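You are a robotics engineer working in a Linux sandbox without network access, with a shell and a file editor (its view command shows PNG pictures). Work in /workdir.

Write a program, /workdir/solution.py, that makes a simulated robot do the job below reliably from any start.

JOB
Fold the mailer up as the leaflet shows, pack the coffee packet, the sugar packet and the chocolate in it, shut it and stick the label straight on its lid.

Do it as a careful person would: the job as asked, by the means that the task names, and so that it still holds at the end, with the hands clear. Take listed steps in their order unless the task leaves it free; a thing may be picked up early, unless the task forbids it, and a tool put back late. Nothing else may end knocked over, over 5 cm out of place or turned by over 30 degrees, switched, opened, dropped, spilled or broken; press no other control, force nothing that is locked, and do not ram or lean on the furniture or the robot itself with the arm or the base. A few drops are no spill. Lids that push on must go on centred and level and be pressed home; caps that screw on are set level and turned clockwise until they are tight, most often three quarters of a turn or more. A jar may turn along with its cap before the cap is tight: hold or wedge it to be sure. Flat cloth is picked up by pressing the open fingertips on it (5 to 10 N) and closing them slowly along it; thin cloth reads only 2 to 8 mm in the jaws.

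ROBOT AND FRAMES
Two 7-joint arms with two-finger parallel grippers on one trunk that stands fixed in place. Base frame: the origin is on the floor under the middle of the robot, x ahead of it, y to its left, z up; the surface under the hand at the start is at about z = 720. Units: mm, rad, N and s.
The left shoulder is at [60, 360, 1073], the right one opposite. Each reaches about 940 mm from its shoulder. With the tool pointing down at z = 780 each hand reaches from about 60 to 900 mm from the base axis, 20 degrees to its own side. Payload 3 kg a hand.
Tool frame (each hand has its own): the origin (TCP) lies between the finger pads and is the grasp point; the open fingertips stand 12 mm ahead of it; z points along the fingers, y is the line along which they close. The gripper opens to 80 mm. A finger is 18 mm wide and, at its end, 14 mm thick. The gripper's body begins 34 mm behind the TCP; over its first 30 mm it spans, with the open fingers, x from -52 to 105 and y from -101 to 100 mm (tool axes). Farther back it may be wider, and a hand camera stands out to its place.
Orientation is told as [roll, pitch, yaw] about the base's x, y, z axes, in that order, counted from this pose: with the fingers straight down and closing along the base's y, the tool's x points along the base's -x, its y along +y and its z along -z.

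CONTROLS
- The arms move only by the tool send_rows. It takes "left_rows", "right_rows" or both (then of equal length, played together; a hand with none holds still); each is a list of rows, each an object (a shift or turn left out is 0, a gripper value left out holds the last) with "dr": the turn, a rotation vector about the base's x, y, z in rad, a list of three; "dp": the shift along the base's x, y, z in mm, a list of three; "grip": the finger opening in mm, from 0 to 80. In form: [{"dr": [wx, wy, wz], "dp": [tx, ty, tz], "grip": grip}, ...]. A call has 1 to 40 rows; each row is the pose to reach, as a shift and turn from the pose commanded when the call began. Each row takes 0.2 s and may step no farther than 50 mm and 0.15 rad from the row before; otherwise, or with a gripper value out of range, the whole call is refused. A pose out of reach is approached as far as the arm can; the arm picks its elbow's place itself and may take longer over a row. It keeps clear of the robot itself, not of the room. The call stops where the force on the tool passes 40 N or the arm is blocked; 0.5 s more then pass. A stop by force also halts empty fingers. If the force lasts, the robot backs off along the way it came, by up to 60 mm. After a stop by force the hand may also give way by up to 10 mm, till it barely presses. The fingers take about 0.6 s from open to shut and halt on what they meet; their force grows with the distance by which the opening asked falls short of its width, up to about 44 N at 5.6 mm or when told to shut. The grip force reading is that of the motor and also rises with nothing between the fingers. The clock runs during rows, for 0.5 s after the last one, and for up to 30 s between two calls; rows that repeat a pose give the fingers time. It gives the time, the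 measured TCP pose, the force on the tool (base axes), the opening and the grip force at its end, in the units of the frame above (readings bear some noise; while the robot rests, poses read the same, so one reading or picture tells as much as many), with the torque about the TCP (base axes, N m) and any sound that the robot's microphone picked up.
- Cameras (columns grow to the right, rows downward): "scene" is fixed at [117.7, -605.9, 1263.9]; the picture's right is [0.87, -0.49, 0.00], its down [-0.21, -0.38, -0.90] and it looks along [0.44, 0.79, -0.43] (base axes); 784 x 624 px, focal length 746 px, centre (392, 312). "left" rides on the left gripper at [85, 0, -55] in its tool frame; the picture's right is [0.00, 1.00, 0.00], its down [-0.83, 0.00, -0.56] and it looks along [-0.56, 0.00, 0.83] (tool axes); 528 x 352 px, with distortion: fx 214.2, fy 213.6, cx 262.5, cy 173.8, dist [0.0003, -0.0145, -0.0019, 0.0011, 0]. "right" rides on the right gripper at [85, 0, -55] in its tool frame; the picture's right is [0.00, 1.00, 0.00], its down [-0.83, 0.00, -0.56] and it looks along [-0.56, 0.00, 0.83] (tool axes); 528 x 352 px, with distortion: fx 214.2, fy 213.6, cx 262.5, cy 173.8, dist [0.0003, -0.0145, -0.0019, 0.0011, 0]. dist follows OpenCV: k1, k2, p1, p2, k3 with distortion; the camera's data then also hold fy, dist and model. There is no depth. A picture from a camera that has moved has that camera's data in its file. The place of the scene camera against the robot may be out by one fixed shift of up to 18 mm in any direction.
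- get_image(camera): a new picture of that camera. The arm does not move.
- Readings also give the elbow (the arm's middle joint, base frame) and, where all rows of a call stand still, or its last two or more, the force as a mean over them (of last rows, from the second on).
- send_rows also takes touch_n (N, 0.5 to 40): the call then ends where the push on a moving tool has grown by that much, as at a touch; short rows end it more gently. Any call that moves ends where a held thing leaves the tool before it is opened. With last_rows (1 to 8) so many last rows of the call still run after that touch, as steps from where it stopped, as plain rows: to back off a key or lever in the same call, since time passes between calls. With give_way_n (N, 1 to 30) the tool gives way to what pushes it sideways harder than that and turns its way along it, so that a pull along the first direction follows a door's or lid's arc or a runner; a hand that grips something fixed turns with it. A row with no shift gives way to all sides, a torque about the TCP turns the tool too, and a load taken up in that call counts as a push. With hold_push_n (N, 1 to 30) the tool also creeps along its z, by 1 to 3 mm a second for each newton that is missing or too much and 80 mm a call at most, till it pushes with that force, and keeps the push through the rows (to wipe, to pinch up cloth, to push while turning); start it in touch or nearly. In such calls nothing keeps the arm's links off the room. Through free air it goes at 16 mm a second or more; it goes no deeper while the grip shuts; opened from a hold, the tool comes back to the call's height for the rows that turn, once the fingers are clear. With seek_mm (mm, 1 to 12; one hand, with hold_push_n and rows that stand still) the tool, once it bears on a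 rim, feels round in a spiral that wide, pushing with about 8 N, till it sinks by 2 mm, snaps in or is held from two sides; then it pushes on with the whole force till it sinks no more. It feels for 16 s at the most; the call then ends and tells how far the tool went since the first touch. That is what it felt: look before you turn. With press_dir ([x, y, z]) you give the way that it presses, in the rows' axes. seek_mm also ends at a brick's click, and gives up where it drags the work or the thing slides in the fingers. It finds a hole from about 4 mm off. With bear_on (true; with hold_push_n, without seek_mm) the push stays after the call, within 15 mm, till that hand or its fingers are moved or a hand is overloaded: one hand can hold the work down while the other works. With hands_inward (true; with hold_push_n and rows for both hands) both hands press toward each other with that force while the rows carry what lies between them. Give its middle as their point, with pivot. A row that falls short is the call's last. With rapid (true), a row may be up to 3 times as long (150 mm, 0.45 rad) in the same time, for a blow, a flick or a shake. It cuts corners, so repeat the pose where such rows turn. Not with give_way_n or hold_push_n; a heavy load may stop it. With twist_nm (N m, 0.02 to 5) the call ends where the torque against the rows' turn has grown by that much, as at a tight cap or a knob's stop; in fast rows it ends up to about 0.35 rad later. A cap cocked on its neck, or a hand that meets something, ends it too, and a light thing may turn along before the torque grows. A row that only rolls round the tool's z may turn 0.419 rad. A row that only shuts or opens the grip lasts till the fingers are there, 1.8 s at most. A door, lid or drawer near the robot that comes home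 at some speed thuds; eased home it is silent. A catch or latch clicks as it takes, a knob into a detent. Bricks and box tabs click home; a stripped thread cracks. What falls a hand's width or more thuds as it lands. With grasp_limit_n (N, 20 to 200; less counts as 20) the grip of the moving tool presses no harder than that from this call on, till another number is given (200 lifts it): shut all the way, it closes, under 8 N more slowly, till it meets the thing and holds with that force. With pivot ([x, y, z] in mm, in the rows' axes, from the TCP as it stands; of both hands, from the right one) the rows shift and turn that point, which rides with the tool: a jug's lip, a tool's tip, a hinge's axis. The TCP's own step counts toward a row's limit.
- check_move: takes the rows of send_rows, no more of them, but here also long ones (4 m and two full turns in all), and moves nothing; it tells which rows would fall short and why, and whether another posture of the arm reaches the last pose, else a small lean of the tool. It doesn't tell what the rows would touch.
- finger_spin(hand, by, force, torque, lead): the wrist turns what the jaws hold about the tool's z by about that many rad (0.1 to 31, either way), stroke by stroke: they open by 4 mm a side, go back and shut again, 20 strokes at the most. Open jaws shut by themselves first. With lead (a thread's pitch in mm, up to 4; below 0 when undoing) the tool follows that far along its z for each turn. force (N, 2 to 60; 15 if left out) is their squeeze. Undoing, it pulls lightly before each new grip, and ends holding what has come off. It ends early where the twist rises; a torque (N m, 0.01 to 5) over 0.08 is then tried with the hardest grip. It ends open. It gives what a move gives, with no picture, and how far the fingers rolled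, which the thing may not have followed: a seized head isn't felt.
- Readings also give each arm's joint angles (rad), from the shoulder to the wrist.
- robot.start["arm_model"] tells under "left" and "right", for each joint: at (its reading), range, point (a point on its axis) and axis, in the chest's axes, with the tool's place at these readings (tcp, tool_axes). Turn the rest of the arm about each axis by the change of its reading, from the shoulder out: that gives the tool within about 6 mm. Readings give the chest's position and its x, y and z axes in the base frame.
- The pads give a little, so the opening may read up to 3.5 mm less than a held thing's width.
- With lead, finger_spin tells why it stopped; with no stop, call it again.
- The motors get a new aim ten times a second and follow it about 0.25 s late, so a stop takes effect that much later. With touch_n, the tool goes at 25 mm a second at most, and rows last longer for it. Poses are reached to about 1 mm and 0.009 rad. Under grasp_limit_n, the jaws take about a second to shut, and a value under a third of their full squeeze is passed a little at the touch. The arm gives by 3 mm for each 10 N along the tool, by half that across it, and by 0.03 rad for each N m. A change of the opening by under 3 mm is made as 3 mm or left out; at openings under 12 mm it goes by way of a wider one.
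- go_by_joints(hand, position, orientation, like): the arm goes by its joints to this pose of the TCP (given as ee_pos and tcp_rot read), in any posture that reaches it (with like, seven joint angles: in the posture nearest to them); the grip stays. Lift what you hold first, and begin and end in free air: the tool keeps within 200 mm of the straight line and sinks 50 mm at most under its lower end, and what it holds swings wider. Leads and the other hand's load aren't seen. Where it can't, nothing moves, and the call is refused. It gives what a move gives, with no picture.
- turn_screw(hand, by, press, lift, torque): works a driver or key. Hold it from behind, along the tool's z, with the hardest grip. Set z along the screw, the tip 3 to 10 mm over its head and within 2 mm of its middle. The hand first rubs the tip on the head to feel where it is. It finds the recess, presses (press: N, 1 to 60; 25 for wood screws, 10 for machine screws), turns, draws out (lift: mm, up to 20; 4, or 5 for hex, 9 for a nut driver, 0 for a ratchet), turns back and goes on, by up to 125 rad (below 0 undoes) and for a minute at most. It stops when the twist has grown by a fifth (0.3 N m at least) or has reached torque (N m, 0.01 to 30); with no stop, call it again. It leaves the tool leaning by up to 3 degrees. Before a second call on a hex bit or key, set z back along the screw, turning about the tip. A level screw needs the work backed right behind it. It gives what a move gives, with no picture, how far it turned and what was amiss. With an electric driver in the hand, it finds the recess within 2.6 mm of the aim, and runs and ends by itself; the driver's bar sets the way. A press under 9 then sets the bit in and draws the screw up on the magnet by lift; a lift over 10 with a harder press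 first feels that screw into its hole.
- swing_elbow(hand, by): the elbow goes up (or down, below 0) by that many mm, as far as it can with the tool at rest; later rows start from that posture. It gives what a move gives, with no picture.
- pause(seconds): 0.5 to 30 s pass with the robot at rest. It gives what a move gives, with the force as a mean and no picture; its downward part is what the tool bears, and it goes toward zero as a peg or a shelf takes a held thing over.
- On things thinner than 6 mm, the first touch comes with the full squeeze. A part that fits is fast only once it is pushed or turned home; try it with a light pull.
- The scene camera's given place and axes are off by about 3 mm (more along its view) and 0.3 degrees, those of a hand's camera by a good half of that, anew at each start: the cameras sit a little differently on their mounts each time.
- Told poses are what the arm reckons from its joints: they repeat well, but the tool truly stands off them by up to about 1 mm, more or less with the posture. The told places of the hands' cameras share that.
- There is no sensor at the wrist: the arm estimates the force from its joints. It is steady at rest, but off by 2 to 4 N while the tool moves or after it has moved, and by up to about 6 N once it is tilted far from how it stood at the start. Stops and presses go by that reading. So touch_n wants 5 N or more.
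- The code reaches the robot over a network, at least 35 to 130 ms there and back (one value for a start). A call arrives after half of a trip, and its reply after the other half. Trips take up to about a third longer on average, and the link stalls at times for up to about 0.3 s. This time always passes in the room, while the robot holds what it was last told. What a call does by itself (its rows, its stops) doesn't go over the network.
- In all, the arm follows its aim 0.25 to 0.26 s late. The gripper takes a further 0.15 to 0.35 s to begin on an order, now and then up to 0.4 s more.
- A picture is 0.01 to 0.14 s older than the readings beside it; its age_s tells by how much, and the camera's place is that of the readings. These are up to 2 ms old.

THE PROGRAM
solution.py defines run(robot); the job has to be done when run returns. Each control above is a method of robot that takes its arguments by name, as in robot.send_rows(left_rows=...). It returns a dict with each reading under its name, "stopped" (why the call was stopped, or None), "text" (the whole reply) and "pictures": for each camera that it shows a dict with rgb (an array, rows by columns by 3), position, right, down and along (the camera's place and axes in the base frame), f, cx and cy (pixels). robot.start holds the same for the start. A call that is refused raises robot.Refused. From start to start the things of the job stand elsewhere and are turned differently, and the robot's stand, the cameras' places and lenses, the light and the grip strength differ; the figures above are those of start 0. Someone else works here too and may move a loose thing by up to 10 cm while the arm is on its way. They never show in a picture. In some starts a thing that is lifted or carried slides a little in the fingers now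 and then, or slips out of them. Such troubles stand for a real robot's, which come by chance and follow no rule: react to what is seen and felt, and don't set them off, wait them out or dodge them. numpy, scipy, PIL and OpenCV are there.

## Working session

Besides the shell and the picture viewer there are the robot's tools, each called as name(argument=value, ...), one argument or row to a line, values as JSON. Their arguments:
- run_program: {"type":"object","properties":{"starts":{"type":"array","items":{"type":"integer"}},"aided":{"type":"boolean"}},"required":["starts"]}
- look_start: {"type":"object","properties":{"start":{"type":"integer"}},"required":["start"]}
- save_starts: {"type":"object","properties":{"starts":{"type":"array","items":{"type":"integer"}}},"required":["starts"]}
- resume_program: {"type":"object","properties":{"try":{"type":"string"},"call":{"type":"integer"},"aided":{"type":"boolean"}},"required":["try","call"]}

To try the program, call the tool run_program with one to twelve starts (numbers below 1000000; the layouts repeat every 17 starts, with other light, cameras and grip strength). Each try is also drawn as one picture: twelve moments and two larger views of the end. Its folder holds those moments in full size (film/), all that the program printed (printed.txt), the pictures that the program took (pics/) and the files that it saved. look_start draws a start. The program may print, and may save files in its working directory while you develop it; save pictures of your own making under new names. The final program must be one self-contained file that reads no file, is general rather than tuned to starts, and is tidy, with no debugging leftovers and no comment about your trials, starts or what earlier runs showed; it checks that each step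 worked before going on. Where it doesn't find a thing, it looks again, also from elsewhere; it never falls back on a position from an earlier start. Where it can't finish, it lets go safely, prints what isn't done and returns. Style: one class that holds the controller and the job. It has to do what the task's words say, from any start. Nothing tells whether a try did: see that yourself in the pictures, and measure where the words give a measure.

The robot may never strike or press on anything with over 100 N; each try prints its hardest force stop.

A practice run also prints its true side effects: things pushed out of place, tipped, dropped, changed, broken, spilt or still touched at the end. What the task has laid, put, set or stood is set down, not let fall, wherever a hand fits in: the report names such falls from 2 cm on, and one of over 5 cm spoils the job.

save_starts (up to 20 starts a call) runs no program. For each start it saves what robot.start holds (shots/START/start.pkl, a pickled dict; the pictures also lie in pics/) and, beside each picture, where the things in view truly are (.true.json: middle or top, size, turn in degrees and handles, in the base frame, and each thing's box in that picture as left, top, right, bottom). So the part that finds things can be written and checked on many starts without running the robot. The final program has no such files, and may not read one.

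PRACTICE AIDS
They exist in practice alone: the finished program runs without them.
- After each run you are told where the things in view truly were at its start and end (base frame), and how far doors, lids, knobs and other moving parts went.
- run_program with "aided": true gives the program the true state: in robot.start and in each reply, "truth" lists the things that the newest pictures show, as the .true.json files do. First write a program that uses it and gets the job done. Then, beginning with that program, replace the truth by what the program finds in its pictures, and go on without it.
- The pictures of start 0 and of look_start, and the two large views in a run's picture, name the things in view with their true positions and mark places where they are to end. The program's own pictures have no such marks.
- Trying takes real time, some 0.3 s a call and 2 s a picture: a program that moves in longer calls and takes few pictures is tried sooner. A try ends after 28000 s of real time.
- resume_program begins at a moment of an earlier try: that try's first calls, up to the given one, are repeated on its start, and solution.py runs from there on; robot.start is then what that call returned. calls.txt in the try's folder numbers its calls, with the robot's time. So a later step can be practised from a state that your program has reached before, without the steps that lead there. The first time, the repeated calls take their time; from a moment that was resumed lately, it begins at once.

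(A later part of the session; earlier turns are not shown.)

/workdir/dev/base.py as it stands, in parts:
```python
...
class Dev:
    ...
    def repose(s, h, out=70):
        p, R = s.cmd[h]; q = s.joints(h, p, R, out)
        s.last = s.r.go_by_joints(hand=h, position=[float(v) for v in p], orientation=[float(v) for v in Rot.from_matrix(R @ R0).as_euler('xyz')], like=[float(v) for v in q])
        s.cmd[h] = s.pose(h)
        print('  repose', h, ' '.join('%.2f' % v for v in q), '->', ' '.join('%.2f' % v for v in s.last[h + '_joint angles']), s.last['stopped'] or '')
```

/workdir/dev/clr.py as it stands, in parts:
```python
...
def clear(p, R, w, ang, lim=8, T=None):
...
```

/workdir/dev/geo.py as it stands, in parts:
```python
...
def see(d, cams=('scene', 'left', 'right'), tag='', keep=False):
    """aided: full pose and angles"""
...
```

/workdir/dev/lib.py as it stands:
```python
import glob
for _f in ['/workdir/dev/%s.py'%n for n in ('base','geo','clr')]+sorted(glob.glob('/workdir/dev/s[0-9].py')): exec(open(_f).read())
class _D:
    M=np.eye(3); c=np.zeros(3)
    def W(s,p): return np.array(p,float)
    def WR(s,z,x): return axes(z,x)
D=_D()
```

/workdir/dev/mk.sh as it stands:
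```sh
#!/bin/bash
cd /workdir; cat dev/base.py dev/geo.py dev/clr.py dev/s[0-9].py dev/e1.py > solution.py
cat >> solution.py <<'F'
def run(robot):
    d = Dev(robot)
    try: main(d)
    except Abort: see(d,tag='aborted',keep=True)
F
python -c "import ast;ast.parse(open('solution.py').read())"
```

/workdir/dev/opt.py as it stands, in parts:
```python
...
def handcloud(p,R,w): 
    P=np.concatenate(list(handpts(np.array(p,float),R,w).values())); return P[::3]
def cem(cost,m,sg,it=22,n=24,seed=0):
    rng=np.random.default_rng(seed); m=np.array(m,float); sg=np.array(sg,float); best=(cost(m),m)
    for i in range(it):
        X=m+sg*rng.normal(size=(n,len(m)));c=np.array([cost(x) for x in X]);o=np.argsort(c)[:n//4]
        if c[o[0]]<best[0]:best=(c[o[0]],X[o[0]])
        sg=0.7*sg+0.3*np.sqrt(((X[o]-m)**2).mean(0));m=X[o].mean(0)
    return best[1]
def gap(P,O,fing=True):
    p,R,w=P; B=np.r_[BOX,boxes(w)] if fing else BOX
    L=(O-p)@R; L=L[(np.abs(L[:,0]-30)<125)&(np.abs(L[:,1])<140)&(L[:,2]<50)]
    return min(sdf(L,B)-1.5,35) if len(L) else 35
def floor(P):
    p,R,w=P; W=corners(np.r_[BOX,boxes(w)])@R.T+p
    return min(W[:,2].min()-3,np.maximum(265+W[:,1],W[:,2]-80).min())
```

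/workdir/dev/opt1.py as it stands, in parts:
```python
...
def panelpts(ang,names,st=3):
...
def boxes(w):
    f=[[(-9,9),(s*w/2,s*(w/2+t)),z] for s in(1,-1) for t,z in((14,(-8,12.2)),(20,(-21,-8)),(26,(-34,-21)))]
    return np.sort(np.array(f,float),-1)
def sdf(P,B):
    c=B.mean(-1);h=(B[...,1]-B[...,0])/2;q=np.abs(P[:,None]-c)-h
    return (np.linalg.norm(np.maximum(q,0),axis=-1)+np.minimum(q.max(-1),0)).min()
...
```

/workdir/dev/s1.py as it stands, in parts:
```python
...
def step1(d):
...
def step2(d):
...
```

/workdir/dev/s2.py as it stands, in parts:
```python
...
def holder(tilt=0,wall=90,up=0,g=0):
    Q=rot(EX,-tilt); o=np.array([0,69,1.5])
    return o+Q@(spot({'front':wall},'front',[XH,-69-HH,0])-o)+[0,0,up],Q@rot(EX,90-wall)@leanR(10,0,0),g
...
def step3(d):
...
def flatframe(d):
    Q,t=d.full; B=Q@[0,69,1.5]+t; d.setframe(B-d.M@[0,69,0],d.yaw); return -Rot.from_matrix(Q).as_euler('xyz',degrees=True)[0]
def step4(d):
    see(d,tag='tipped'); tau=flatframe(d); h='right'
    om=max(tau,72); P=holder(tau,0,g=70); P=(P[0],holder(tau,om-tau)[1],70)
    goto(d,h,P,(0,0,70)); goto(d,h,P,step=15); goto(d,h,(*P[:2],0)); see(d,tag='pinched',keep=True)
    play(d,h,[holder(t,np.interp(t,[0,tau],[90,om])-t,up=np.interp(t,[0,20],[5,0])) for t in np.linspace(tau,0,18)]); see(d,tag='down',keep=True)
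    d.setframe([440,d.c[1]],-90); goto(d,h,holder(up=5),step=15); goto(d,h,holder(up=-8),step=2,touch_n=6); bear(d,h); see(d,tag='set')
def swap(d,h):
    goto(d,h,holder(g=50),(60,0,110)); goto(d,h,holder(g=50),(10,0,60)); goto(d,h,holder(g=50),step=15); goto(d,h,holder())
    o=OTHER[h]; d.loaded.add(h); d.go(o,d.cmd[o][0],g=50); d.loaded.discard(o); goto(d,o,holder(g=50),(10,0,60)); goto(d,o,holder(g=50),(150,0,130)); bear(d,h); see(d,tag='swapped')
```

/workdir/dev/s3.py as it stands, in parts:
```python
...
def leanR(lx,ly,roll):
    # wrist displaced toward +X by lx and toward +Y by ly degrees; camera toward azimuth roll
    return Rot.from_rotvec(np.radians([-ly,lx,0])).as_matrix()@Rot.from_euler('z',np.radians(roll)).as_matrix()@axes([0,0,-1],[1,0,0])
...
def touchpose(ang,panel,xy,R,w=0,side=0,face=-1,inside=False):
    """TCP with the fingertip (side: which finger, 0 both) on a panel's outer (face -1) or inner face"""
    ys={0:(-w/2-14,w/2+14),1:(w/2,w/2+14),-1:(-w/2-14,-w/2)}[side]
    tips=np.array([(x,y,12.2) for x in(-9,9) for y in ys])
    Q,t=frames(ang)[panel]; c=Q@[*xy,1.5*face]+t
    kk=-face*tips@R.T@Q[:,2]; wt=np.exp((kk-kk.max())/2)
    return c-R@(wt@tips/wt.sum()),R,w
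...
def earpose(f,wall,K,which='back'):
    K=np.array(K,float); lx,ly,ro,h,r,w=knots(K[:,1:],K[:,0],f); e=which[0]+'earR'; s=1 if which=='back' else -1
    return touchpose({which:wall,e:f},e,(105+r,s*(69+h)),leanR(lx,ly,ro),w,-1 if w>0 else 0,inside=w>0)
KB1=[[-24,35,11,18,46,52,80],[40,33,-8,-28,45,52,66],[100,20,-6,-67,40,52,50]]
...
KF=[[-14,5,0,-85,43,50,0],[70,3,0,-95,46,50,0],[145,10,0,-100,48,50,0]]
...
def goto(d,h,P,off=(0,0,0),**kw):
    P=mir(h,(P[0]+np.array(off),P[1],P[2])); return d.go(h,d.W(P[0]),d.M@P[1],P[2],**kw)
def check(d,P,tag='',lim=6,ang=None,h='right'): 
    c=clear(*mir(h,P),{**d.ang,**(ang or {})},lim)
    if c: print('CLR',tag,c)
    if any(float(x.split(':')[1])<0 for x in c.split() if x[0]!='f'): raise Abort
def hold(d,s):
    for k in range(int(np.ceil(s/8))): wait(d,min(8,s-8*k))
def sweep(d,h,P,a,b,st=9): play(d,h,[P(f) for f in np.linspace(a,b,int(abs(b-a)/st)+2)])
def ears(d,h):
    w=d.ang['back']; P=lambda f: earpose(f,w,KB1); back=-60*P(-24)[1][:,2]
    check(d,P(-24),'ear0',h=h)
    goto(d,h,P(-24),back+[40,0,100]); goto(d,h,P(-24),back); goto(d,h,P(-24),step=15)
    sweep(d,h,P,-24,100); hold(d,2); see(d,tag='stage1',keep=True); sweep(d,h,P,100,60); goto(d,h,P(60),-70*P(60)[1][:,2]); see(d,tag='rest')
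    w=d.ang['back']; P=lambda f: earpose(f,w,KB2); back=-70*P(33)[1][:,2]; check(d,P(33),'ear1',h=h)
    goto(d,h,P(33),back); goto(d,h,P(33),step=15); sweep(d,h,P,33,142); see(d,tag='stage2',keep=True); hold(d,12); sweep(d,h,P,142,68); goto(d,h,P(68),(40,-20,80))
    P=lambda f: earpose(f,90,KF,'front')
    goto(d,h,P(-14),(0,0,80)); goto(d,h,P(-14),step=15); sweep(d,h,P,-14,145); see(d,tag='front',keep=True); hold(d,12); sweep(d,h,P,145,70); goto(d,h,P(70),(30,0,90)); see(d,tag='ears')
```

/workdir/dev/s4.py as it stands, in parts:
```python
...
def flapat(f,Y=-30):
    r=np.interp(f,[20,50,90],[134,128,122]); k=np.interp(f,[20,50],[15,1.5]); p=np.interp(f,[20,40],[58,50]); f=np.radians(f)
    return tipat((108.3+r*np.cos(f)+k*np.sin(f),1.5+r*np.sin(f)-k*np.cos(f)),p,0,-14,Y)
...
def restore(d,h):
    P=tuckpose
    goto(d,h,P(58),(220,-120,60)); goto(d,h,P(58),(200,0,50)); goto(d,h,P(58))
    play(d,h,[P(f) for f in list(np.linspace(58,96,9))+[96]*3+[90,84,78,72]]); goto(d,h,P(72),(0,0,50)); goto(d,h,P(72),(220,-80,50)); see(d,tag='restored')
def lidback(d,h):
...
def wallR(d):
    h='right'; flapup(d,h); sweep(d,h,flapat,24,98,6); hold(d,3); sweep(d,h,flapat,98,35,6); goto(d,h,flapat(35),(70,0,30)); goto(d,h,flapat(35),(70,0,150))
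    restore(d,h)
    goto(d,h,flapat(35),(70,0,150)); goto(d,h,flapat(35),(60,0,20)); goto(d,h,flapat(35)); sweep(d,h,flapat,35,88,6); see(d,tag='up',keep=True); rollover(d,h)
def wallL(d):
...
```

View /workdir/view/lay.png

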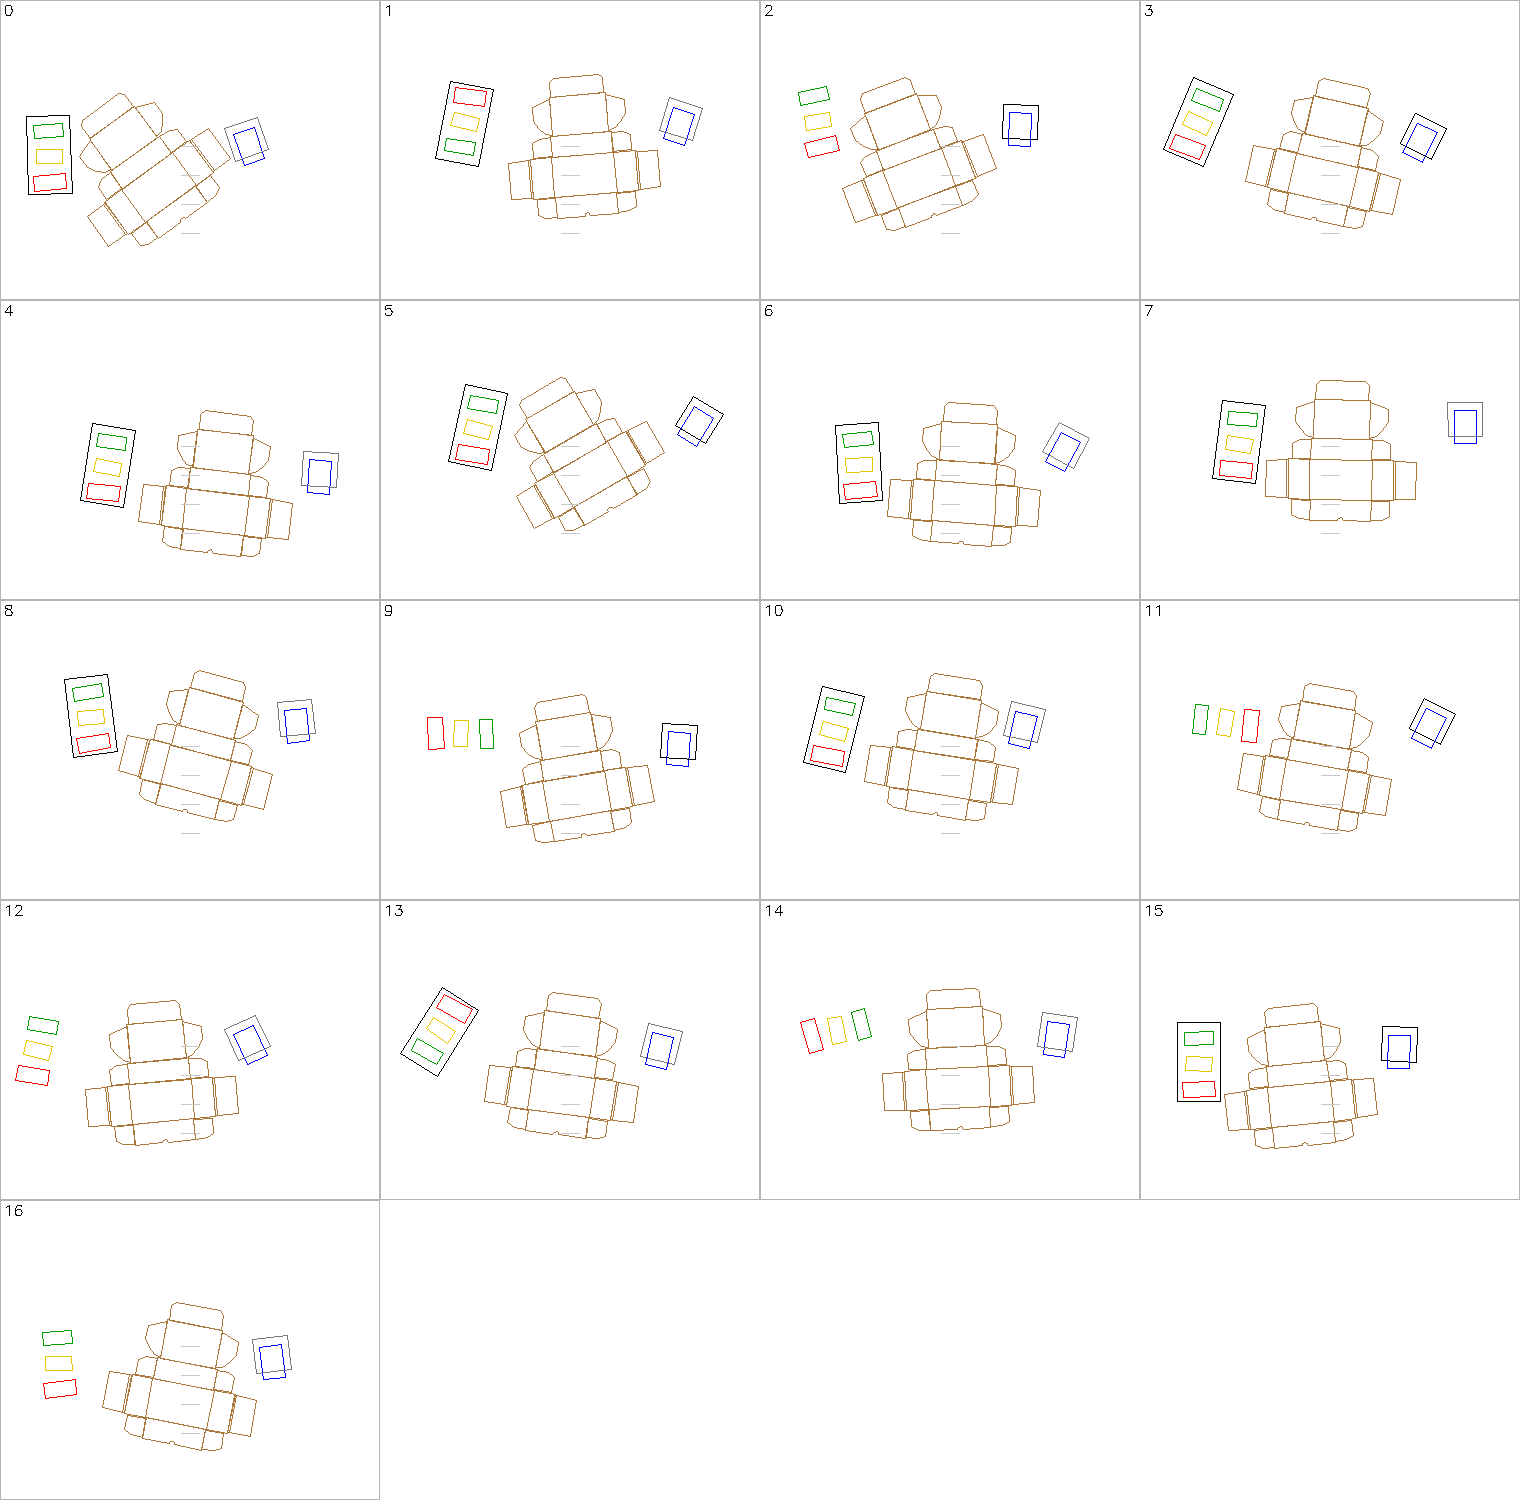

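```bash
cd /workdir; python - <<'E'
s=open('dev/s2.py').read()
s=s.replace("""    see(d,tag='tipped'); tau=flatframe(d); h='right'
    om=max(tau,72); P=holder(tau,0,g=70); P=(P[0],holder(tau,om-tau)[1],70)
    goto(d,h,P,(0,0,70)); goto(d,h,P,step=15)""","""    see(d,tag='tipped'); dz=(d.full[0]@[0,69,1.5]+d.full[1])[2]-721.5; tau=flatframe(d); h='right'
    om=max(tau,72); P=holder(tau,0,g=70,up=dz); P=(P[0],holder(tau,om-tau)[1],70)
    goto(d,h,P,(0,0,70)); d.repose(h,120); goto(d,h,P,step=15)""")
s=s.replace("up=np.interp(t,[0,20],[5,0]))","up=np.interp(t,[0,20,tau],[5,2,dz]))")
s=s.replace("goto(d,h,holder(g=50),(60,0,110)); goto","goto(d,h,holder(g=50),(110,0,110)); d.repose(h,120); goto")
open('dev/s2.py','w').write(s)
s=open('dev/s3.py').read()
s=s.replace("""goto(d,h,P(70),(30,0,90)); see(d,tag='ears')""","""goto(d,h,P(70),(30,0,90)); see(d,tag='ears'); wingback(d,h)
def wingback(d,h):
    P=lambda f: touchpose({'back':d.ang['back'],'wingR':f},'wingR',(147,232),leanR(25,10,0),face=1)
    check(d,P(22),'wing0',h=h); goto(d,h,P(22),(50,-20,60)); goto(d,h,P(22),step=20); sweep(d,h,P,22,-50); see(d,tag='wing',keep=True); hold(d,3); sweep(d,h,P,-50,10); goto(d,h,P(10),(70,-30,70)); see(d,tag='wing')""")
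open('dev/s3.py','w').write(s)
s=open('dev/s4.py').read()
s=s.replace("list(np.linspace(58,96,9))+[96]*3+[90,84,78,72]","list(np.linspace(58,91,9))+[91]*3+[84,78,72]")
s=s.replace("    goto(d,h,flapat(35),(70,0,150)); goto(d,h,flapat(35),(60,0,20))","    goto(d,h,flapat(35),(70,0,150)); d.repose(h,120); goto(d,h,flapat(35),(60,0,20))")
open('dev/s4.py','w').write(s)
E
cat > dev/e1.py <<'E'
def main(d):
    step1(d); step2(d); step3(d); step4(d); ears(d,'left'); swap(d,'left'); ears(d,'right'); wallR(d)
E
bash dev/mk.sh
```

```text
(no output)
```

run_program(
  starts=[7],
  aided=true,
)

```text
start 7: the program ran to its end; ended at 184 s after 150 calls; force stops 1, the hardest at 49 N; side effects: parcel front is still touched; parcel left back ear is still touched; picture: runs/057_start7/film.png
truly, at the start (base frame, mm): mailer middle [485.0, -36.0, 721.0], turned -91.0 degrees; coffee packet middle [521.0, 327.0, 738.0], turned -94.0 degrees; mailer inside top [489.0, -36.0, 723.0], turned -91.0 degrees; sugar packet middle [608.0, 315.0, 737.0], turned -99.0 degrees; chocolate middle [695.0, 304.0, 736.0], turned -95.0 degrees; label middle [667.0, -465.0, 795.0], turned -89.0 degrees; order board middle [615.0, 315.0, 735.0], turned -97.0 degrees; mailer right outer wall middle [482.0, -181.0, 721.0], turned to 0.0 degrees (shut 90.0, open 0.0); mailer left inner wall middle [490.0, 188.0, 721.0], turned to 0.0 degrees (shut 90.0, open 0.0); mailer right wall top middle [481.0, -221.0, 721.0], turned to 0.0 degrees (shut 90.0, open 0.0); mailer right back ear middle [587.0, -175.0, 721.0], turned to 0.0 degrees (shut 90.0, open 0.0); mailer left wall top middle [490.0, 149.0, 721.0], turned to 0.0 degrees (shut 90.0, open 0.0); mailer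 right inner wall middle [480.0, -260.0, 721.0], turned to 0.0 degrees (shut 90.0, open 0.0); mailer right front ear middle [378.0, -170.0, 721.0], turned to -0.0 degrees (shut 90.0, open 0.0); mailer back wall middle [591.0, -38.0, 721.0], turned to -0.0 degrees (shut 90.0, open 0.0); mailer left outer wall middle [489.0, 109.0, 721.0], turned to 0.0 degrees (shut 90.0, open 0.0)
truly, at the end (base frame, mm): mailer middle [447.0, -45.0, 722.0], turned -94.0 degrees; mailer inside top [450.0, -45.0, 723.0], turned -94.0 degrees; sugar packet middle [608.0, 315.0, 737.0], turned -99.0 degrees; chocolate middle [695.0, 304.0, 736.0], turned -95.0 degrees; label middle [667.0, -465.0, 795.0], turned -89.0 degrees; mailer left back ear middle [507.0, 84.0, 756.0], turned to 27.1 degrees (shut 90.0, open 0.0); mailer right front ear middle [368.0, -176.0, 757.0], turned to 1.1 degrees (shut 90.0, open 0.0); mailer left wall top middle [459.0, 140.0, 722.0], turned to 1.2 degrees (shut 90.0, open 0.0); mailer front wall middle [377.0, -40.0, 758.0], turned to 89.2 degrees (shut 90.0, open 0.0); mailer left outer wall middle [457.0, 100.0, 722.0], turned to -0.3 degrees (shut 90.0, open 0.0); mailer left inner wall middle [462.0, 179.0, 722.0], turned to 0.3 degrees (shut 90.0, open 0.0); mailer left lid wing middle [509.0, 75.0, 862.0], turned to 7.8 degrees (shut 90.0, open 0.0); mailer right outer wall middle [436.0, -189.0, 722.0], turned to 0.5 degrees (shut 90.0, open 0.0); mailer left front ear middle [387.0, 96.0, 757.0], turned to 0.1 degrees (shut 90.0, open 0.0); mailer right wall top middle [434.0, -229.0, 722.0], turned to -0.0 degrees (shut 90.0, open 0.0); mailer right back ear middle [509.0, -185.0, 757.0], turned to -10.6 degrees (shut 90.0, open 0.0)
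truly, parts that move: mailer right outer wall turns from 90 (shut) to 0 (open) degrees: 0 at the start, 0 to 0.6 on the way, 0.5 at the end; mailer left inner wall turns from 90 (shut) to 0 (open) degrees: 0 at the start, 0 to 0.3 on the way, 0.3 at the end; mailer right wall top turns from 90 (shut) to 0 (open) degrees: 0 at the start, 0 to 0.1 on the way, -0 at the end; mailer right back ear turns from 90 (shut) to 0 (open) degrees: 0 at the start, -44.1 to 0.1 on the way, -10.6 at the end; mailer left wall top turns from 90 (shut) to 0 (open) degrees: 0 at the start, 0 to 1.9 on the way, 1.2 at the end; mailer right inner wall turns from 90 (shut) to 0 (open) degrees: 0 at the start, 0 to 0 on the way, 0 at the end; mailer right front ear turns from 90 (shut) to 0 (open) degrees: -0 at the start, -0 to 3.1 on the way, 1.1 at the end; mailer back wall turns from 90 (shut) to 0 (open) degrees: -0 at the start, -1.3 to 151.9 on the way, 97.2 at the end
  at [485.3 -36.1] -91.4 z 721.0 tilt 0 {}
edge 340.5
  at [425.  -36.3] -90.0 z 722.0 tilt 0 {}
  at [433.7 -36. ] -89.7 z 722.0 tilt 0 {}
seesaw t35 [425.3 -35.9 756.6] [ 22.    0.  -89.8] front=-6
let go t42 [427.2 -36.4 749.6] [ 15.1   3.1 -88.9] fearR=3 wingL=2
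press [ 4.6  0.9 21.9] [-0.5  0.6 17.1] 2
held t48 [424.  -37.2 719.5] [  0.    0.  -90.5] back=18 wingL=20 lid=9
100 t53 [424.  -37.2 719.5] [  0.    0.  -90.5] back=99 wingL=10 lid=7
rest t67 [424.  -37.  719.5] [  0.    0.  -90.6] back=52 wingL=8
press [ 1.5 -2.7 14.7] [238.1   9.8  15.4] 1
held t76 [422.  -37.9 719.6] [ -0.1  -0.4 -90. ] back=51 wingL=8
137 t80 [422.2 -37.6 720.5] [  0.    0.  -90.3] back=136 bearR=-2 bearL=-2 wingL=10 lid=10
alone t82 [420.8 -37.  719.5] [  0.    0.  -89.2] back=136 bearR=-3 bearL=-3 wingL=10 lid=8
CLR press f+/back:10.8 f-/back:10.8
147 t90 [416.  -36.2 719.5] [  0.    0.  -88.4] back=140 bearR=-7 bearL=-7 wingL=8 lid=2
[-0.1  3.7  7.8]
152 t92 [415.  -36.2 719.5] [  0.    0.  -88.4] back=145 bearR=-17 bearL=-17 wingL=8 lid=2
[ 1.   5.2 16.6]
154 t93 [415.  -36.2 719.5] [  0.    0.  -88.4] back=149 bearR=-27 bearL=-27 wingL=8 lid=2
[ 1.3  8.6 23.2]
held t110 [415.  -36.2 719.5] [  0.    0.  -88.4] back=152 bearR=-44 bearL=-41 wingL=8 lid=2
alone t114 [413.  -36.1 720.5] [  0.    0.  -87.4] back=136 bearR=-24 bearL=-21 wingL=8 lid=2
press [ 3.1 -4.5 17.5] [237.8  10.   15.2] 1
rest t127 [409.  -36.  720.2] [ -0.4  -0.1 -85.1] back=92 bearR=-24 bearL=-21 wingL=8 lid=2
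tipped t147 [478.5 -29.2 796.6] [-72.4  -0.  -84.7] back~92 bearR=-9 bearL=-8 wingL~8 lid~2
  repose right -1.58 0.43 2.06 2.65 -0.78 0.46 -0.56 -> -1.54 0.46 2.02 2.64 -0.83 0.49 -0.53 
pinched t155 [478.6 -28.9 796.1] [-72.1  -0.3 -84.7] back=72 bearR=-9 bearL~-8 wingL~8 lid~2
down t160 [433.4 -32.5 722.9] [ -2.1   0.1 -84.4] back=69 bearR=-10 bearL~-8 wingL~8 front=86
bear right [ 2.7 -2.1 14.4] [ 75.5 -68.4  55.5] 1
set t164 [441.1 -33.6 719.9] [  0.4   0.2 -90.2] back=69 bearR=-10 bearL~-8 wingL~8 front=90
stage1 t176 [464.  -60.8 720.3] [  -0.     0.2 -107. ] back=94 bearR~-10 bearL=32 wingL=8 front=88
rest t180 [442.8 -35.5 719.9] [  0.3   0.2 -90.7] back=79 bearR=-11 bearL=31 wingL=8 front=89
CLR ear1 f-/bearL:-1.5
STOP stopped in row 5 (left hand): the force on the tool passed its limit at 49 N (the readings are from after the stop); the commanded pose is now the measured one
aborted t184 [446.6 -45.  720.5] [  0.   0. -94.] back=97 bearR=-11 bearL=27 wingL=8 front=89
```

```bash
cd /workdir; ls runs/057_start7/pics | tail -22 | tr '\n' ' '; sed -n 125,150p runs/057_start7/calls.txt | tr '\n' ';'; cat dev/mont.py
```

```text
149_left.json 149_left.png 150_right.json 150_right.png 157_scene.json 157_scene.png 158_left.json 158_left.png 159_right.json 159_right.png 162_scene.json 162_scene.png 163_left.json 163_left.png 164_right.json 164_right.png 168_scene.json 168_scene.png 169_left.json 169_left.png 170_right.json 170_right.png 125 159.8 s get_image;126 161.3 s send_rows;127 162.6 s send_rows;128 163.8 s send_rows;129 163.8 s get_image;130 163.9 s get_image;131 164.0 s get_image;132 165.9 s send_rows;133 167.8 s send_rows;134 169.4 s send_rows;135 172.9 s send_rows;136 175.5 s send_rows;137 175.5 s get_image;138 175.6 s get_image;139 175.7 s get_image;140 178.4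 s send_rows;141 179.7 s send_rows;142 179.7 s get_image;143 179.8 s get_image;144 179.9 s get_image;145 181.2 s send_rows;146 182.8 s send_rows;147 184.2 s send_rows;148 184.3 s get_image;149 184.3 s get_image;150 184.4 s get_image;import sys
from PIL import Image
def mont(files,out,cols,scale=1.0):
    ims=[Image.open(f).convert('RGB') for f in files]
    w,h=int(max(i.width for i in ims)*scale),int(max(i.height for i in ims)*scale)
    rows=(len(ims)+cols-1)//cols
    M=Image.new('RGB',(w*cols,h*rows))
    for k,i in enumerate(ims):
        M.paste(i.resize((int(i.width*scale),int(i.height*scale)),Image.LANCZOS),((k%cols)*w,(k//cols)*h))
    M.save(out)
if __name__=='__main__':
    mont(sys.argv[4:],sys.argv[1],int(sys.argv[2]),float(sys.argv[3]))
```

```bash
cd /workdir/runs/057_start7/pics; python /workdir/dev/mont.py /workdir/view/a.png 3 0.7 157_scene.png 158_left.png 159_right.png 162_scene.png 163_left.png 164_right.png
```

```text
(no output)
```

View /workdir/view/a.png

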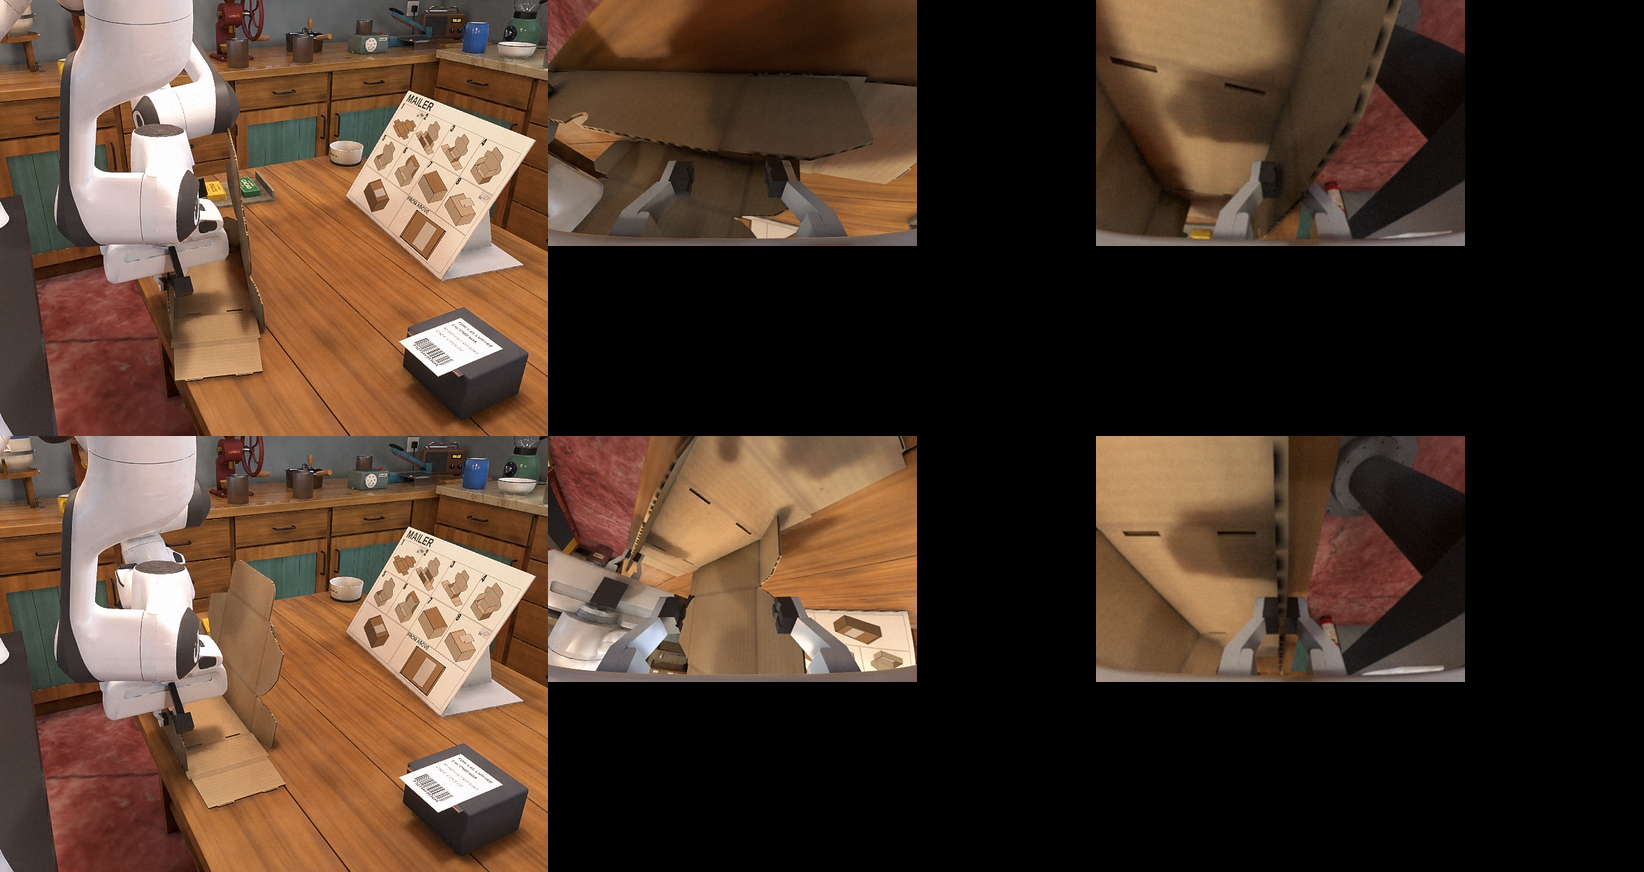

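```bash
cd /workdir; cat dev/opt.py; cat /tmp/o3.py; cat > /tmp/c1.py <<'E'
exec(open('/workdir/dev/lib.py').read())
for plan in (69,93):
  for f in (-24,0,20,40,60,80,100):
    P=earpose(f,plan,KB1); print(plan,f,clear(*P,{'back':94 if f>-10 else plan,'wingR':8,'bearR':f,'front':90},12))
E
python /tmp/c1.py
```

```text
import sys
exec(open('/workdir/dev/opt1.py').read().split("if __name__")[0])
def handcloud(p,R,w): 
    P=np.concatenate(list(handpts(np.array(p,float),R,w).values())); return P[::3]
def cem(cost,m,sg,it=22,n=24,seed=0):
    rng=np.random.default_rng(seed); m=np.array(m,float); sg=np.array(sg,float); best=(cost(m),m)
    for i in range(it):
        X=m+sg*rng.normal(size=(n,len(m)));c=np.array([cost(x) for x in X]);o=np.argsort(c)[:n//4]
        if c[o[0]]<best[0]:best=(c[o[0]],X[o[0]])
        sg=0.7*sg+0.3*np.sqrt(((X[o]-m)**2).mean(0));m=X[o].mean(0)
    return best[1]
def gap(P,O,fing=True):
    p,R,w=P; B=np.r_[BOX,boxes(w)] if fing else BOX
    L=(O-p)@R; L=L[(np.abs(L[:,0]-30)<125)&(np.abs(L[:,1])<140)&(L[:,2]<50)]
    return min(sdf(L,B)-1.5,35) if len(L) else 35
def floor(P):
    p,R,w=P; W=corners(np.r_[BOX,boxes(w)])@R.T+p
    return min(W[:,2].min()-3,np.maximum(265+W[:,1],W[:,2]-80).min())
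exec(open('/workdir/dev/opt.py').read())
B=70; e='bearR'
H=([-75,-69,55],leanR(-10,0,180),3); HC=handcloud(*H)
base={'back':B,'lid':1,'wingR':8,'front':90}
O=np.r_[panelpts(base,['back','lid','tuck','wingR','front','fearR'],6),panelpts({**base,'back':B-4,'wingR':0},['wingR'],6)]
O2=panelpts({**base,'back':B+11},['lid','wingR','tuck'],6); O=O[O[:,0]>-50]
for X0 in eval(sys.argv[1]):
    X0=np.array(X0,float); F=X0[:,0]; phis=np.linspace(F[0],F[-1],7); E={f:panelpts({**base,e:f},[e],5) for f in phis}; op=X0[0,6]>0
    def K(x): 
        k=np.c_[F,x.reshape(-1,6)]; k[:,4]=np.clip(k[:,4],25,48); k[:,5]=np.clip(k[:,5],46,52); k[:,6]=np.clip(k[:,6],25,80)*op; return k
    def score(x):
        out=[]
        for f in phis:
            P=earpose(f,B,K(x)); L=(E[f]-P[0])@P[1]; FB=boxes(P[2])
            out.append(min(floor(P),gap(P,O),gap(P,O2)+3 if 0<f<110 else 35,gap(P,E[f],False),35+6*min(0,sdf(L,FB)+0.5),sdf(L,FB[:3]) if op else 35,gap(P,HC)-15))
        return np.array(out)
    def cost(x):
        k=K(x); s=score(x); return -min(s.min(),15)-0.2*np.minimum(s,15).mean()+0.015*np.abs(np.diff(k[:,1:4],axis=0)).sum()+0.02*np.hypot(k[:,1],k[:,2]).sum()
    x=cem(cost,X0[:,1:].ravel(),[7,7,14,5,2,10]*len(F),it=30); print(K(x).round().astype(int).tolist(),score(x),flush=True)
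69 -24 f-/bearR:-1.5
69 0 block/wingR:-1.1
69 20 body/wingR:11.2 block/wingR:-1.1
69 40 body/wingR:5.2 block/wingR:-1.3
69 60 body/wingR:-0.1 block/wingR:-0.2 link/wingR:7 f-/bearR:11.1
69 80 body/wingR:-1 block/lid:5.3 block/wingR:-1.4 link/wingR:4.4 f-/bearR:3.8
69 100 body/lid:11.1 body/wingR:-1.4 block/lid:-1.4 block/wingR:-0.7 link/lid:11.3 link/wingR:2.6 f-/bearR:-1.4
93 -24 block/wingR:-1.4 f-/bearR:-0.9
93 0 body/wingR:10.9 block/wingR:-1.1 f-/bearR:0.4
93 20 body/wingR:11.9 block/wingR:3.9 f-/bearR:0.5
93 40 body/fearR:10.5 f-/bearR:0.1
93 60 body/fearR:11 f-/bearR:-0.1
93 80 body/wingR:11 cam/fearR:12 f-/bearR:-0.1
93 100 body/wingR:7.7 block/lid:10.8 block/wingR:10.3 cam/fearR:6.9 f-/bearR:-0.2
```

```bash
cd /workdir; cat dev/opt1.py | head -30; cat > /tmp/o4.py <<'E'
exec(open('/workdir/dev/opt.py').read())
e='bearR'; WING=float(sys.argv[1])
H=([-75,-69,55],leanR(-10,0,180),3); HC=handcloud(*H)
def obst(b):
    a={'back':b,'lid':0,'wingR':WING,'front':90}
    O=np.r_[panelpts(a,['back','lid','tuck','wingR','front','fearR'],6),panelpts({**a,'wingR':WING-12},['wingR'],6)]; return O[O[:,0]>-50]
wall=lambda f: np.interp(f,[-22,40,90,125],[70,86,82,70])
hi=lambda f: np.interp(f,[-22,-5,25,100,142],[74,76,95,95,77])
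X0=np.array([[-22,35,11,18,46,52],[30,33,-10,-30,45,50],[90,12,-22,-62,47,50],[142,8,-10,-90,46,52]],float); F=X0[:,0]; phis=np.array([-22,-5,12,30,50,70,90,105,125,142])
OB={f:np.r_[obst(68),obst(hi(f)),obst((68+hi(f))/2)] for f in phis}; E={f:panelpts({'back':wall(f),e:f},[e],5) for f in phis}
def K(x):
    k=np.c_[F,x.reshape(-1,5),np.zeros(len(F))]; k[:,4]=np.clip(k[:,4],25,50); k[:,5]=np.clip(k[:,5],46,52); return k
def score(x):
    out=[]
    for f in phis:
        P=earpose(f,wall(f),K(x)); L=(E[f]-P[0])@P[1]; FB=boxes(P[2])
        out.append(min(floor(P),gap(P,OB[f],f<110),gap(P,E[f],False)+4,35+6*min(0,sdf(L,FB)+0.5),gap(P,HC)-15))
    return np.array(out)
def cost(x):
    k=K(x); s=score(x); return -min(s.min(),15)-0.2*np.minimum(s,15).mean()+0.015*np.abs(np.diff(k[:,1:4],axis=0)).sum()+0.02*np.hypot(k[:,1],k[:,2]).sum()
x=cem(cost,X0[:,1:].ravel(),[7,7,14,5,2]*len(F),it=35,n=32); print(WING,K(x).round().astype(int).tolist(),score(x),flush=True)
E
(python /tmp/o4.py -30 &  python /tmp/o4.py -50; wait)
```

```text
exec(open('/workdir/dev/lib.py').read())
from scipy.spatial import cKDTree
def panelpts(ang,names,st=3):
    F=frames(ang);out=[]
    for n in names:
        poly=np.array(PANELS[n][3],float);lo,hi=poly.min(0),poly.max(0)
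        G=np.stack(np.meshgrid(np.arange(lo[0],hi[0]+.1,st),np.arange(lo[1],hi[1]+.1,st),[0.]),-1).reshape(-1,3)
        G=G[polydist(G,poly)<-1.4]
        E=np.concatenate([np.linspace(a,b,int(np.linalg.norm(b-a)/st)+2) for a,b in zip(poly,np.roll(poly,-1,0))]);G=np.r_[G,np.c_[E,0*E[:,0]]]
        out.append(G@F[n][0].T+F[n][1])
    return np.concatenate(out)
BOX=np.array([[(-32,32),(-102,102),(-100,-34)],[(-55,-32),(-20,20),(-82,-46)],[(75,116),(-17,17),(-82,-48)],[(32,75),(-8,8),(-100,-65)],[(-42,42),(-42,42),(-160,-100)],[(-54,54),(-54,54),(-265,-160)]],float)
def boxes(w):
    f=[[(-9,9),(s*w/2,s*(w/2+t)),z] for s in(1,-1) for t,z in((14,(-8,12.2)),(20,(-21,-8)),(26,(-34,-21)))]
    return np.sort(np.array(f,float),-1)
def sdf(P,B):
    c=B.mean(-1);h=(B[...,1]-B[...,0])/2;q=np.abs(P[:,None]-c)-h
    return (np.linalg.norm(np.maximum(q,0),axis=-1)+np.minimum(q.max(-1),0)).min()
def corners(B): return np.array([[b[0][i],b[1][j],b[2][k]] for b in B for i in(0,1) for j in(0,1) for k in(0,1)])
def mkR(az,lean,roll):
    az,lean,roll=np.radians([az,lean,roll])
    return Rot.from_rotvec(np.array([-np.sin(az),np.cos(az),0])*lean).as_matrix()@Rot.from_euler('z',roll).as_matrix()@axes([0,0,-1],[1,0,0])
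if __name__=='__main__':
    base={'back':79,'lid':1,'wingR':8,'front':90,'fearR':0}
    O=panelpts(base,['back','lid','tuck','wingR','front','fearR'],4)
    FB=boxes(0);tips=corners(FB[[0,3]]);tips=tips[tips[:,2]>0];C=corners(np.r_[BOX,FB])
    phis=[0,20,40,60,80,100,115];E={f:panelpts({**base,'bearR':f},['bearR'],4) for f in phis}
    def score(R,f,r,h):
        Q,t=frames({**base,'bearR':f})['bearR'];c=Q@[105+r,69+h,-1.5]+t;n=Q[:,2]
        k=(tips@R.T)@n;tp=tips[k>k.max()-1.5].mean(0);p=c-R@tp
-50.0 [[-22, 35, -6, -29, 47, 52, 0], [30, 25, -10, -51, 45, 52, 0], [90, 20, -14, -85, 50, 52, 0], [142, 21, -18, -113, 48, 52, 0]] [12.4 20.  19.  14.1 17.5 16.8 13.2  9.2  8.2  8.1]
-30.0 [[-22, 41, -7, 11, 49, 52, 0], [30, 35, -14, -17, 50, 51, 0], [90, 20, -19, -95, 50, 52, 0], [142, 10, -16, -107, 45, 52, 0]] [ 6.7 14.3 13.2 10.6 15.1 12.7  7.1  6.5  6.4  7.5]
```

```bash
cd /workdir; python - <<'E'
s=open('dev/s3.py').read()
i=s.index('def ears(d,h):'); j=s.index('def wingback')
s=s[:i]+'''KB=[[-22,35,-6,-29,47,52,0],[30,25,-10,-51,45,52,0],[90,20,-14,-85,50,52,0],[142,21,-18,-113,48,52,0]]
def ears(d,h):
    wingback(d,h); w=d.ang['back']
    P=lambda f: earpose(f,np.interp(f,[-22,40,90,125],[w,86,82,70]),KB); back=-60*P(-24)[1][:,2]
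    check(d,P(-24),'ear0',h=h)
    goto(d,h,P(-24),back+[40,0,60]); d.repose(h,100); goto(d,h,P(-24),back); goto(d,h,P(-24),step=15)
    sweep(d,h,P,-24,50); see(d,tag='50',keep=True); sweep(d,h,P,50,100); see(d,tag='100',keep=True); sweep(d,h,P,100,145); see(d,tag='145',keep=True)
    hold(d,10); sweep(d,h,P,145,68); goto(d,h,P(68),(40,-20,80))
    P=lambda f: earpose(f,90,KF,'front')
    goto(d,h,P(-14),(0,0,80)); goto(d,h,P(-14),step=15); sweep(d,h,P,-14,145); see(d,tag='front',keep=True); hold(d,10); sweep(d,h,P,145,70); goto(d,h,P(70),(30,0,90)); see(d,tag='ears')
def wingback(d,h):
    w=d.ang['back']; P=lambda f: touchpose({'back':w-np.interp(f,[-100,-40,0],[3,8,0]),'wingR':f},'wingR',(145,230),leanR(45,15,0),face=1)
    check(d,P(25),'wing0',h=h); goto(d,h,P(25),(70,-20,60)); goto(d,h,P(25),step=20); sweep(d,h,P,25,-45); see(d,tag='wing',keep=True); sweep(d,h,P,-45,-100); see(d,tag='wing',keep=True); hold(d,5); sweep(d,h,P,-100,-40); goto(d,h,P(-40),(70,-20,40)); see(d,tag='wing')
'''
open('dev/s3.py','w').write(s)
E
cat > dev/e1.py <<'E'
def main(d):
    see(d); d.loaded.add('right')
    ears(d,'left'); swap(d,'left'); ears(d,'right'); wallR(d)
E
grep -n "def pitchR" dev/*.py; bash dev/mk.sh
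```

```text
dev/s4.py:1:def pitchR(P): P=np.radians(P); return axes([-np.cos(P),0,-np.sin(P)],[0,-1,0])
```

resume_program(
  try="057_start7",
  call=128,
  aided=true,
)

```text
start 7: the program ran to its end; ended at 181 s after 22 calls; force stops 0; side effects: parcel front is still touched; picture: runs/058_start7/film.png
truly, at the start (base frame, mm): mailer middle [485.0, -36.0, 721.0], turned -91.0 degrees; coffee packet middle [521.0, 327.0, 738.0], turned -94.0 degrees; mailer inside top [489.0, -36.0, 723.0], turned -91.0 degrees; sugar packet middle [608.0, 315.0, 737.0], turned -99.0 degrees; chocolate middle [695.0, 304.0, 736.0], turned -95.0 degrees; label middle [667.0, -465.0, 795.0], turned -89.0 degrees; order board middle [615.0, 315.0, 735.0], turned -97.0 degrees; mailer right outer wall middle [482.0, -181.0, 721.0], turned to 0.0 degrees (shut 90.0, open 0.0); mailer left inner wall middle [490.0, 188.0, 721.0], turned to 0.0 degrees (shut 90.0, open 0.0); mailer right wall top middle [481.0, -221.0, 721.0], turned to 0.0 degrees (shut 90.0, open 0.0); mailer right back ear middle [587.0, -175.0, 721.0], turned to 0.0 degrees (shut 90.0, open 0.0); mailer left wall top middle [490.0, 149.0, 721.0], turned to 0.0 degrees (shut 90.0, open 0.0); mailer right inner wall middle [480.0, -260.0, 721.0], turned to 0.0 degrees (shut 90.0, open 0.0); mailer right front ear middle [378.0, -170.0, 721.0], turned to -0.0 degrees (shut 90.0, open 0.0); mailer back wall middle [591.0, -38.0, 721.0], turned to -0.0 degrees (shut 90.0, open 0.0); mailer left outer wall middle [489.0, 109.0, 721.0], turned to 0.0 degrees (shut 90.0, open 0.0)
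truly, at the end (base frame, mm): mailer middle [442.0, -34.0, 722.0], turned -91.0 degrees; coffee packet middle [521.0, 327.0, 738.0], turned -94.0 degrees; mailer inside top [446.0, -34.0, 723.0], turned -91.0 degrees; sugar packet middle [608.0, 315.0, 737.0], turned -99.0 degrees; chocolate middle [695.0, 304.0, 736.0], turned -95.0 degrees; label middle [667.0, -465.0, 795.0], turned -89.0 degrees; mailer right front ear middle [372.0, -169.0, 757.0], turned to 1.1 degrees (shut 90.0, open 0.0); mailer front wall middle [373.0, -33.0, 758.0], turned to 89.4 degrees (shut 90.0, open 0.0); mailer right outer wall middle [441.0, -179.0, 722.0], turned to 0.1 degrees (shut 90.0, open 0.0); mailer left lid wing middle [599.0, 89.0, 833.0], turned to 4.7 degrees (shut 90.0, open 0.0); mailer right wall top middle [441.0, -219.0, 722.0], turned to -0.0 degrees (shut 90.0, open 0.0); mailer right inner wall middle [440.0, -258.0, 722.0], turned to 0.0 degrees (shut 90.0, open 0.0); mailer left back ear middle [536.0, 101.0, 748.0], turned to -5.2 degrees (shut 90.0, open 0.0); mailer right back ear middle [534.0, -171.0, 748.0], turned to -5.2 degrees (shut 90.0, open 0.0); mailer back wall middle [534.0, -35.0, 751.0], turned to 52.3 degrees (shut 90.0, open 0.0); mailer left front ear middle [374.0, 103.0, 757.0], turned to 0.2 degrees (shut 90.0, open 0.0)
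truly, parts that move: mailer right outer wall turns from 90 (shut) to 0 (open) degrees: 0 at the start, 0 to 0.3 on the way, 0.1 at the end; mailer left inner wall turns from 90 (shut) to 0 (open) degrees: 0 at the start, 0 to 0 on the way, -0 at the end; mailer right wall top turns from 90 (shut) to 0 (open) degrees: 0 at the start, 0 to 0.1 on the way, -0 at the end; mailer right back ear turns from 90 (shut) to 0 (open) degrees: 0 at the start, -44.1 to 0.1 on the way, -5.2 at the end; mailer left wall top turns from 90 (shut) to 0 (open) degrees: 0 at the start, 0 to 0.1 on the way, 0.1 at the end; mailer right inner wall turns from 90 (shut) to 0 (open) degrees: 0 at the start, 0 to 0 on the way, 0 at the end; mailer right front ear turns from 90 (shut) to 0 (open) degrees: -0 at the start, -0 to 3.1 on the way, 1.1 at the end; mailer back wall turns from 90 (shut) to 0 (open) degrees: -0 at the start, -1.3 to 151.9 on the way, 52.3 at the end
 t163 [441.9 -33.6 720.1] [  0.4   0.2 -90.4] front=90 back=69 bearR=-10
wing t169 [442.  -33.8 720.1] [  0.4   0.3 -90.6] front=89 back~69 lid=-2 bearR=-4 bearL=-4 wingL=4
wing t172 [442.1 -33.9 720.1] [  0.4   0.2 -90.7] front=90 back=42 lid=-2 bearR~-4 bearL=-4 wingL=5
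wing t181 [442.  -33.6 720.1] [  0.4   0.2 -90.5] front=89 back=52 lid~-2 bearR=-5 bearL=-5 wingL=5
CLR ear0 block/wingL:-1.4 f-/bearL:1.9
aborted t181 [442.  -33.6 720.1] [  0.4   0.2 -90.5] front=89 back=52 lid~-2 bearR=-5 bearL=-5 wingL=5
```

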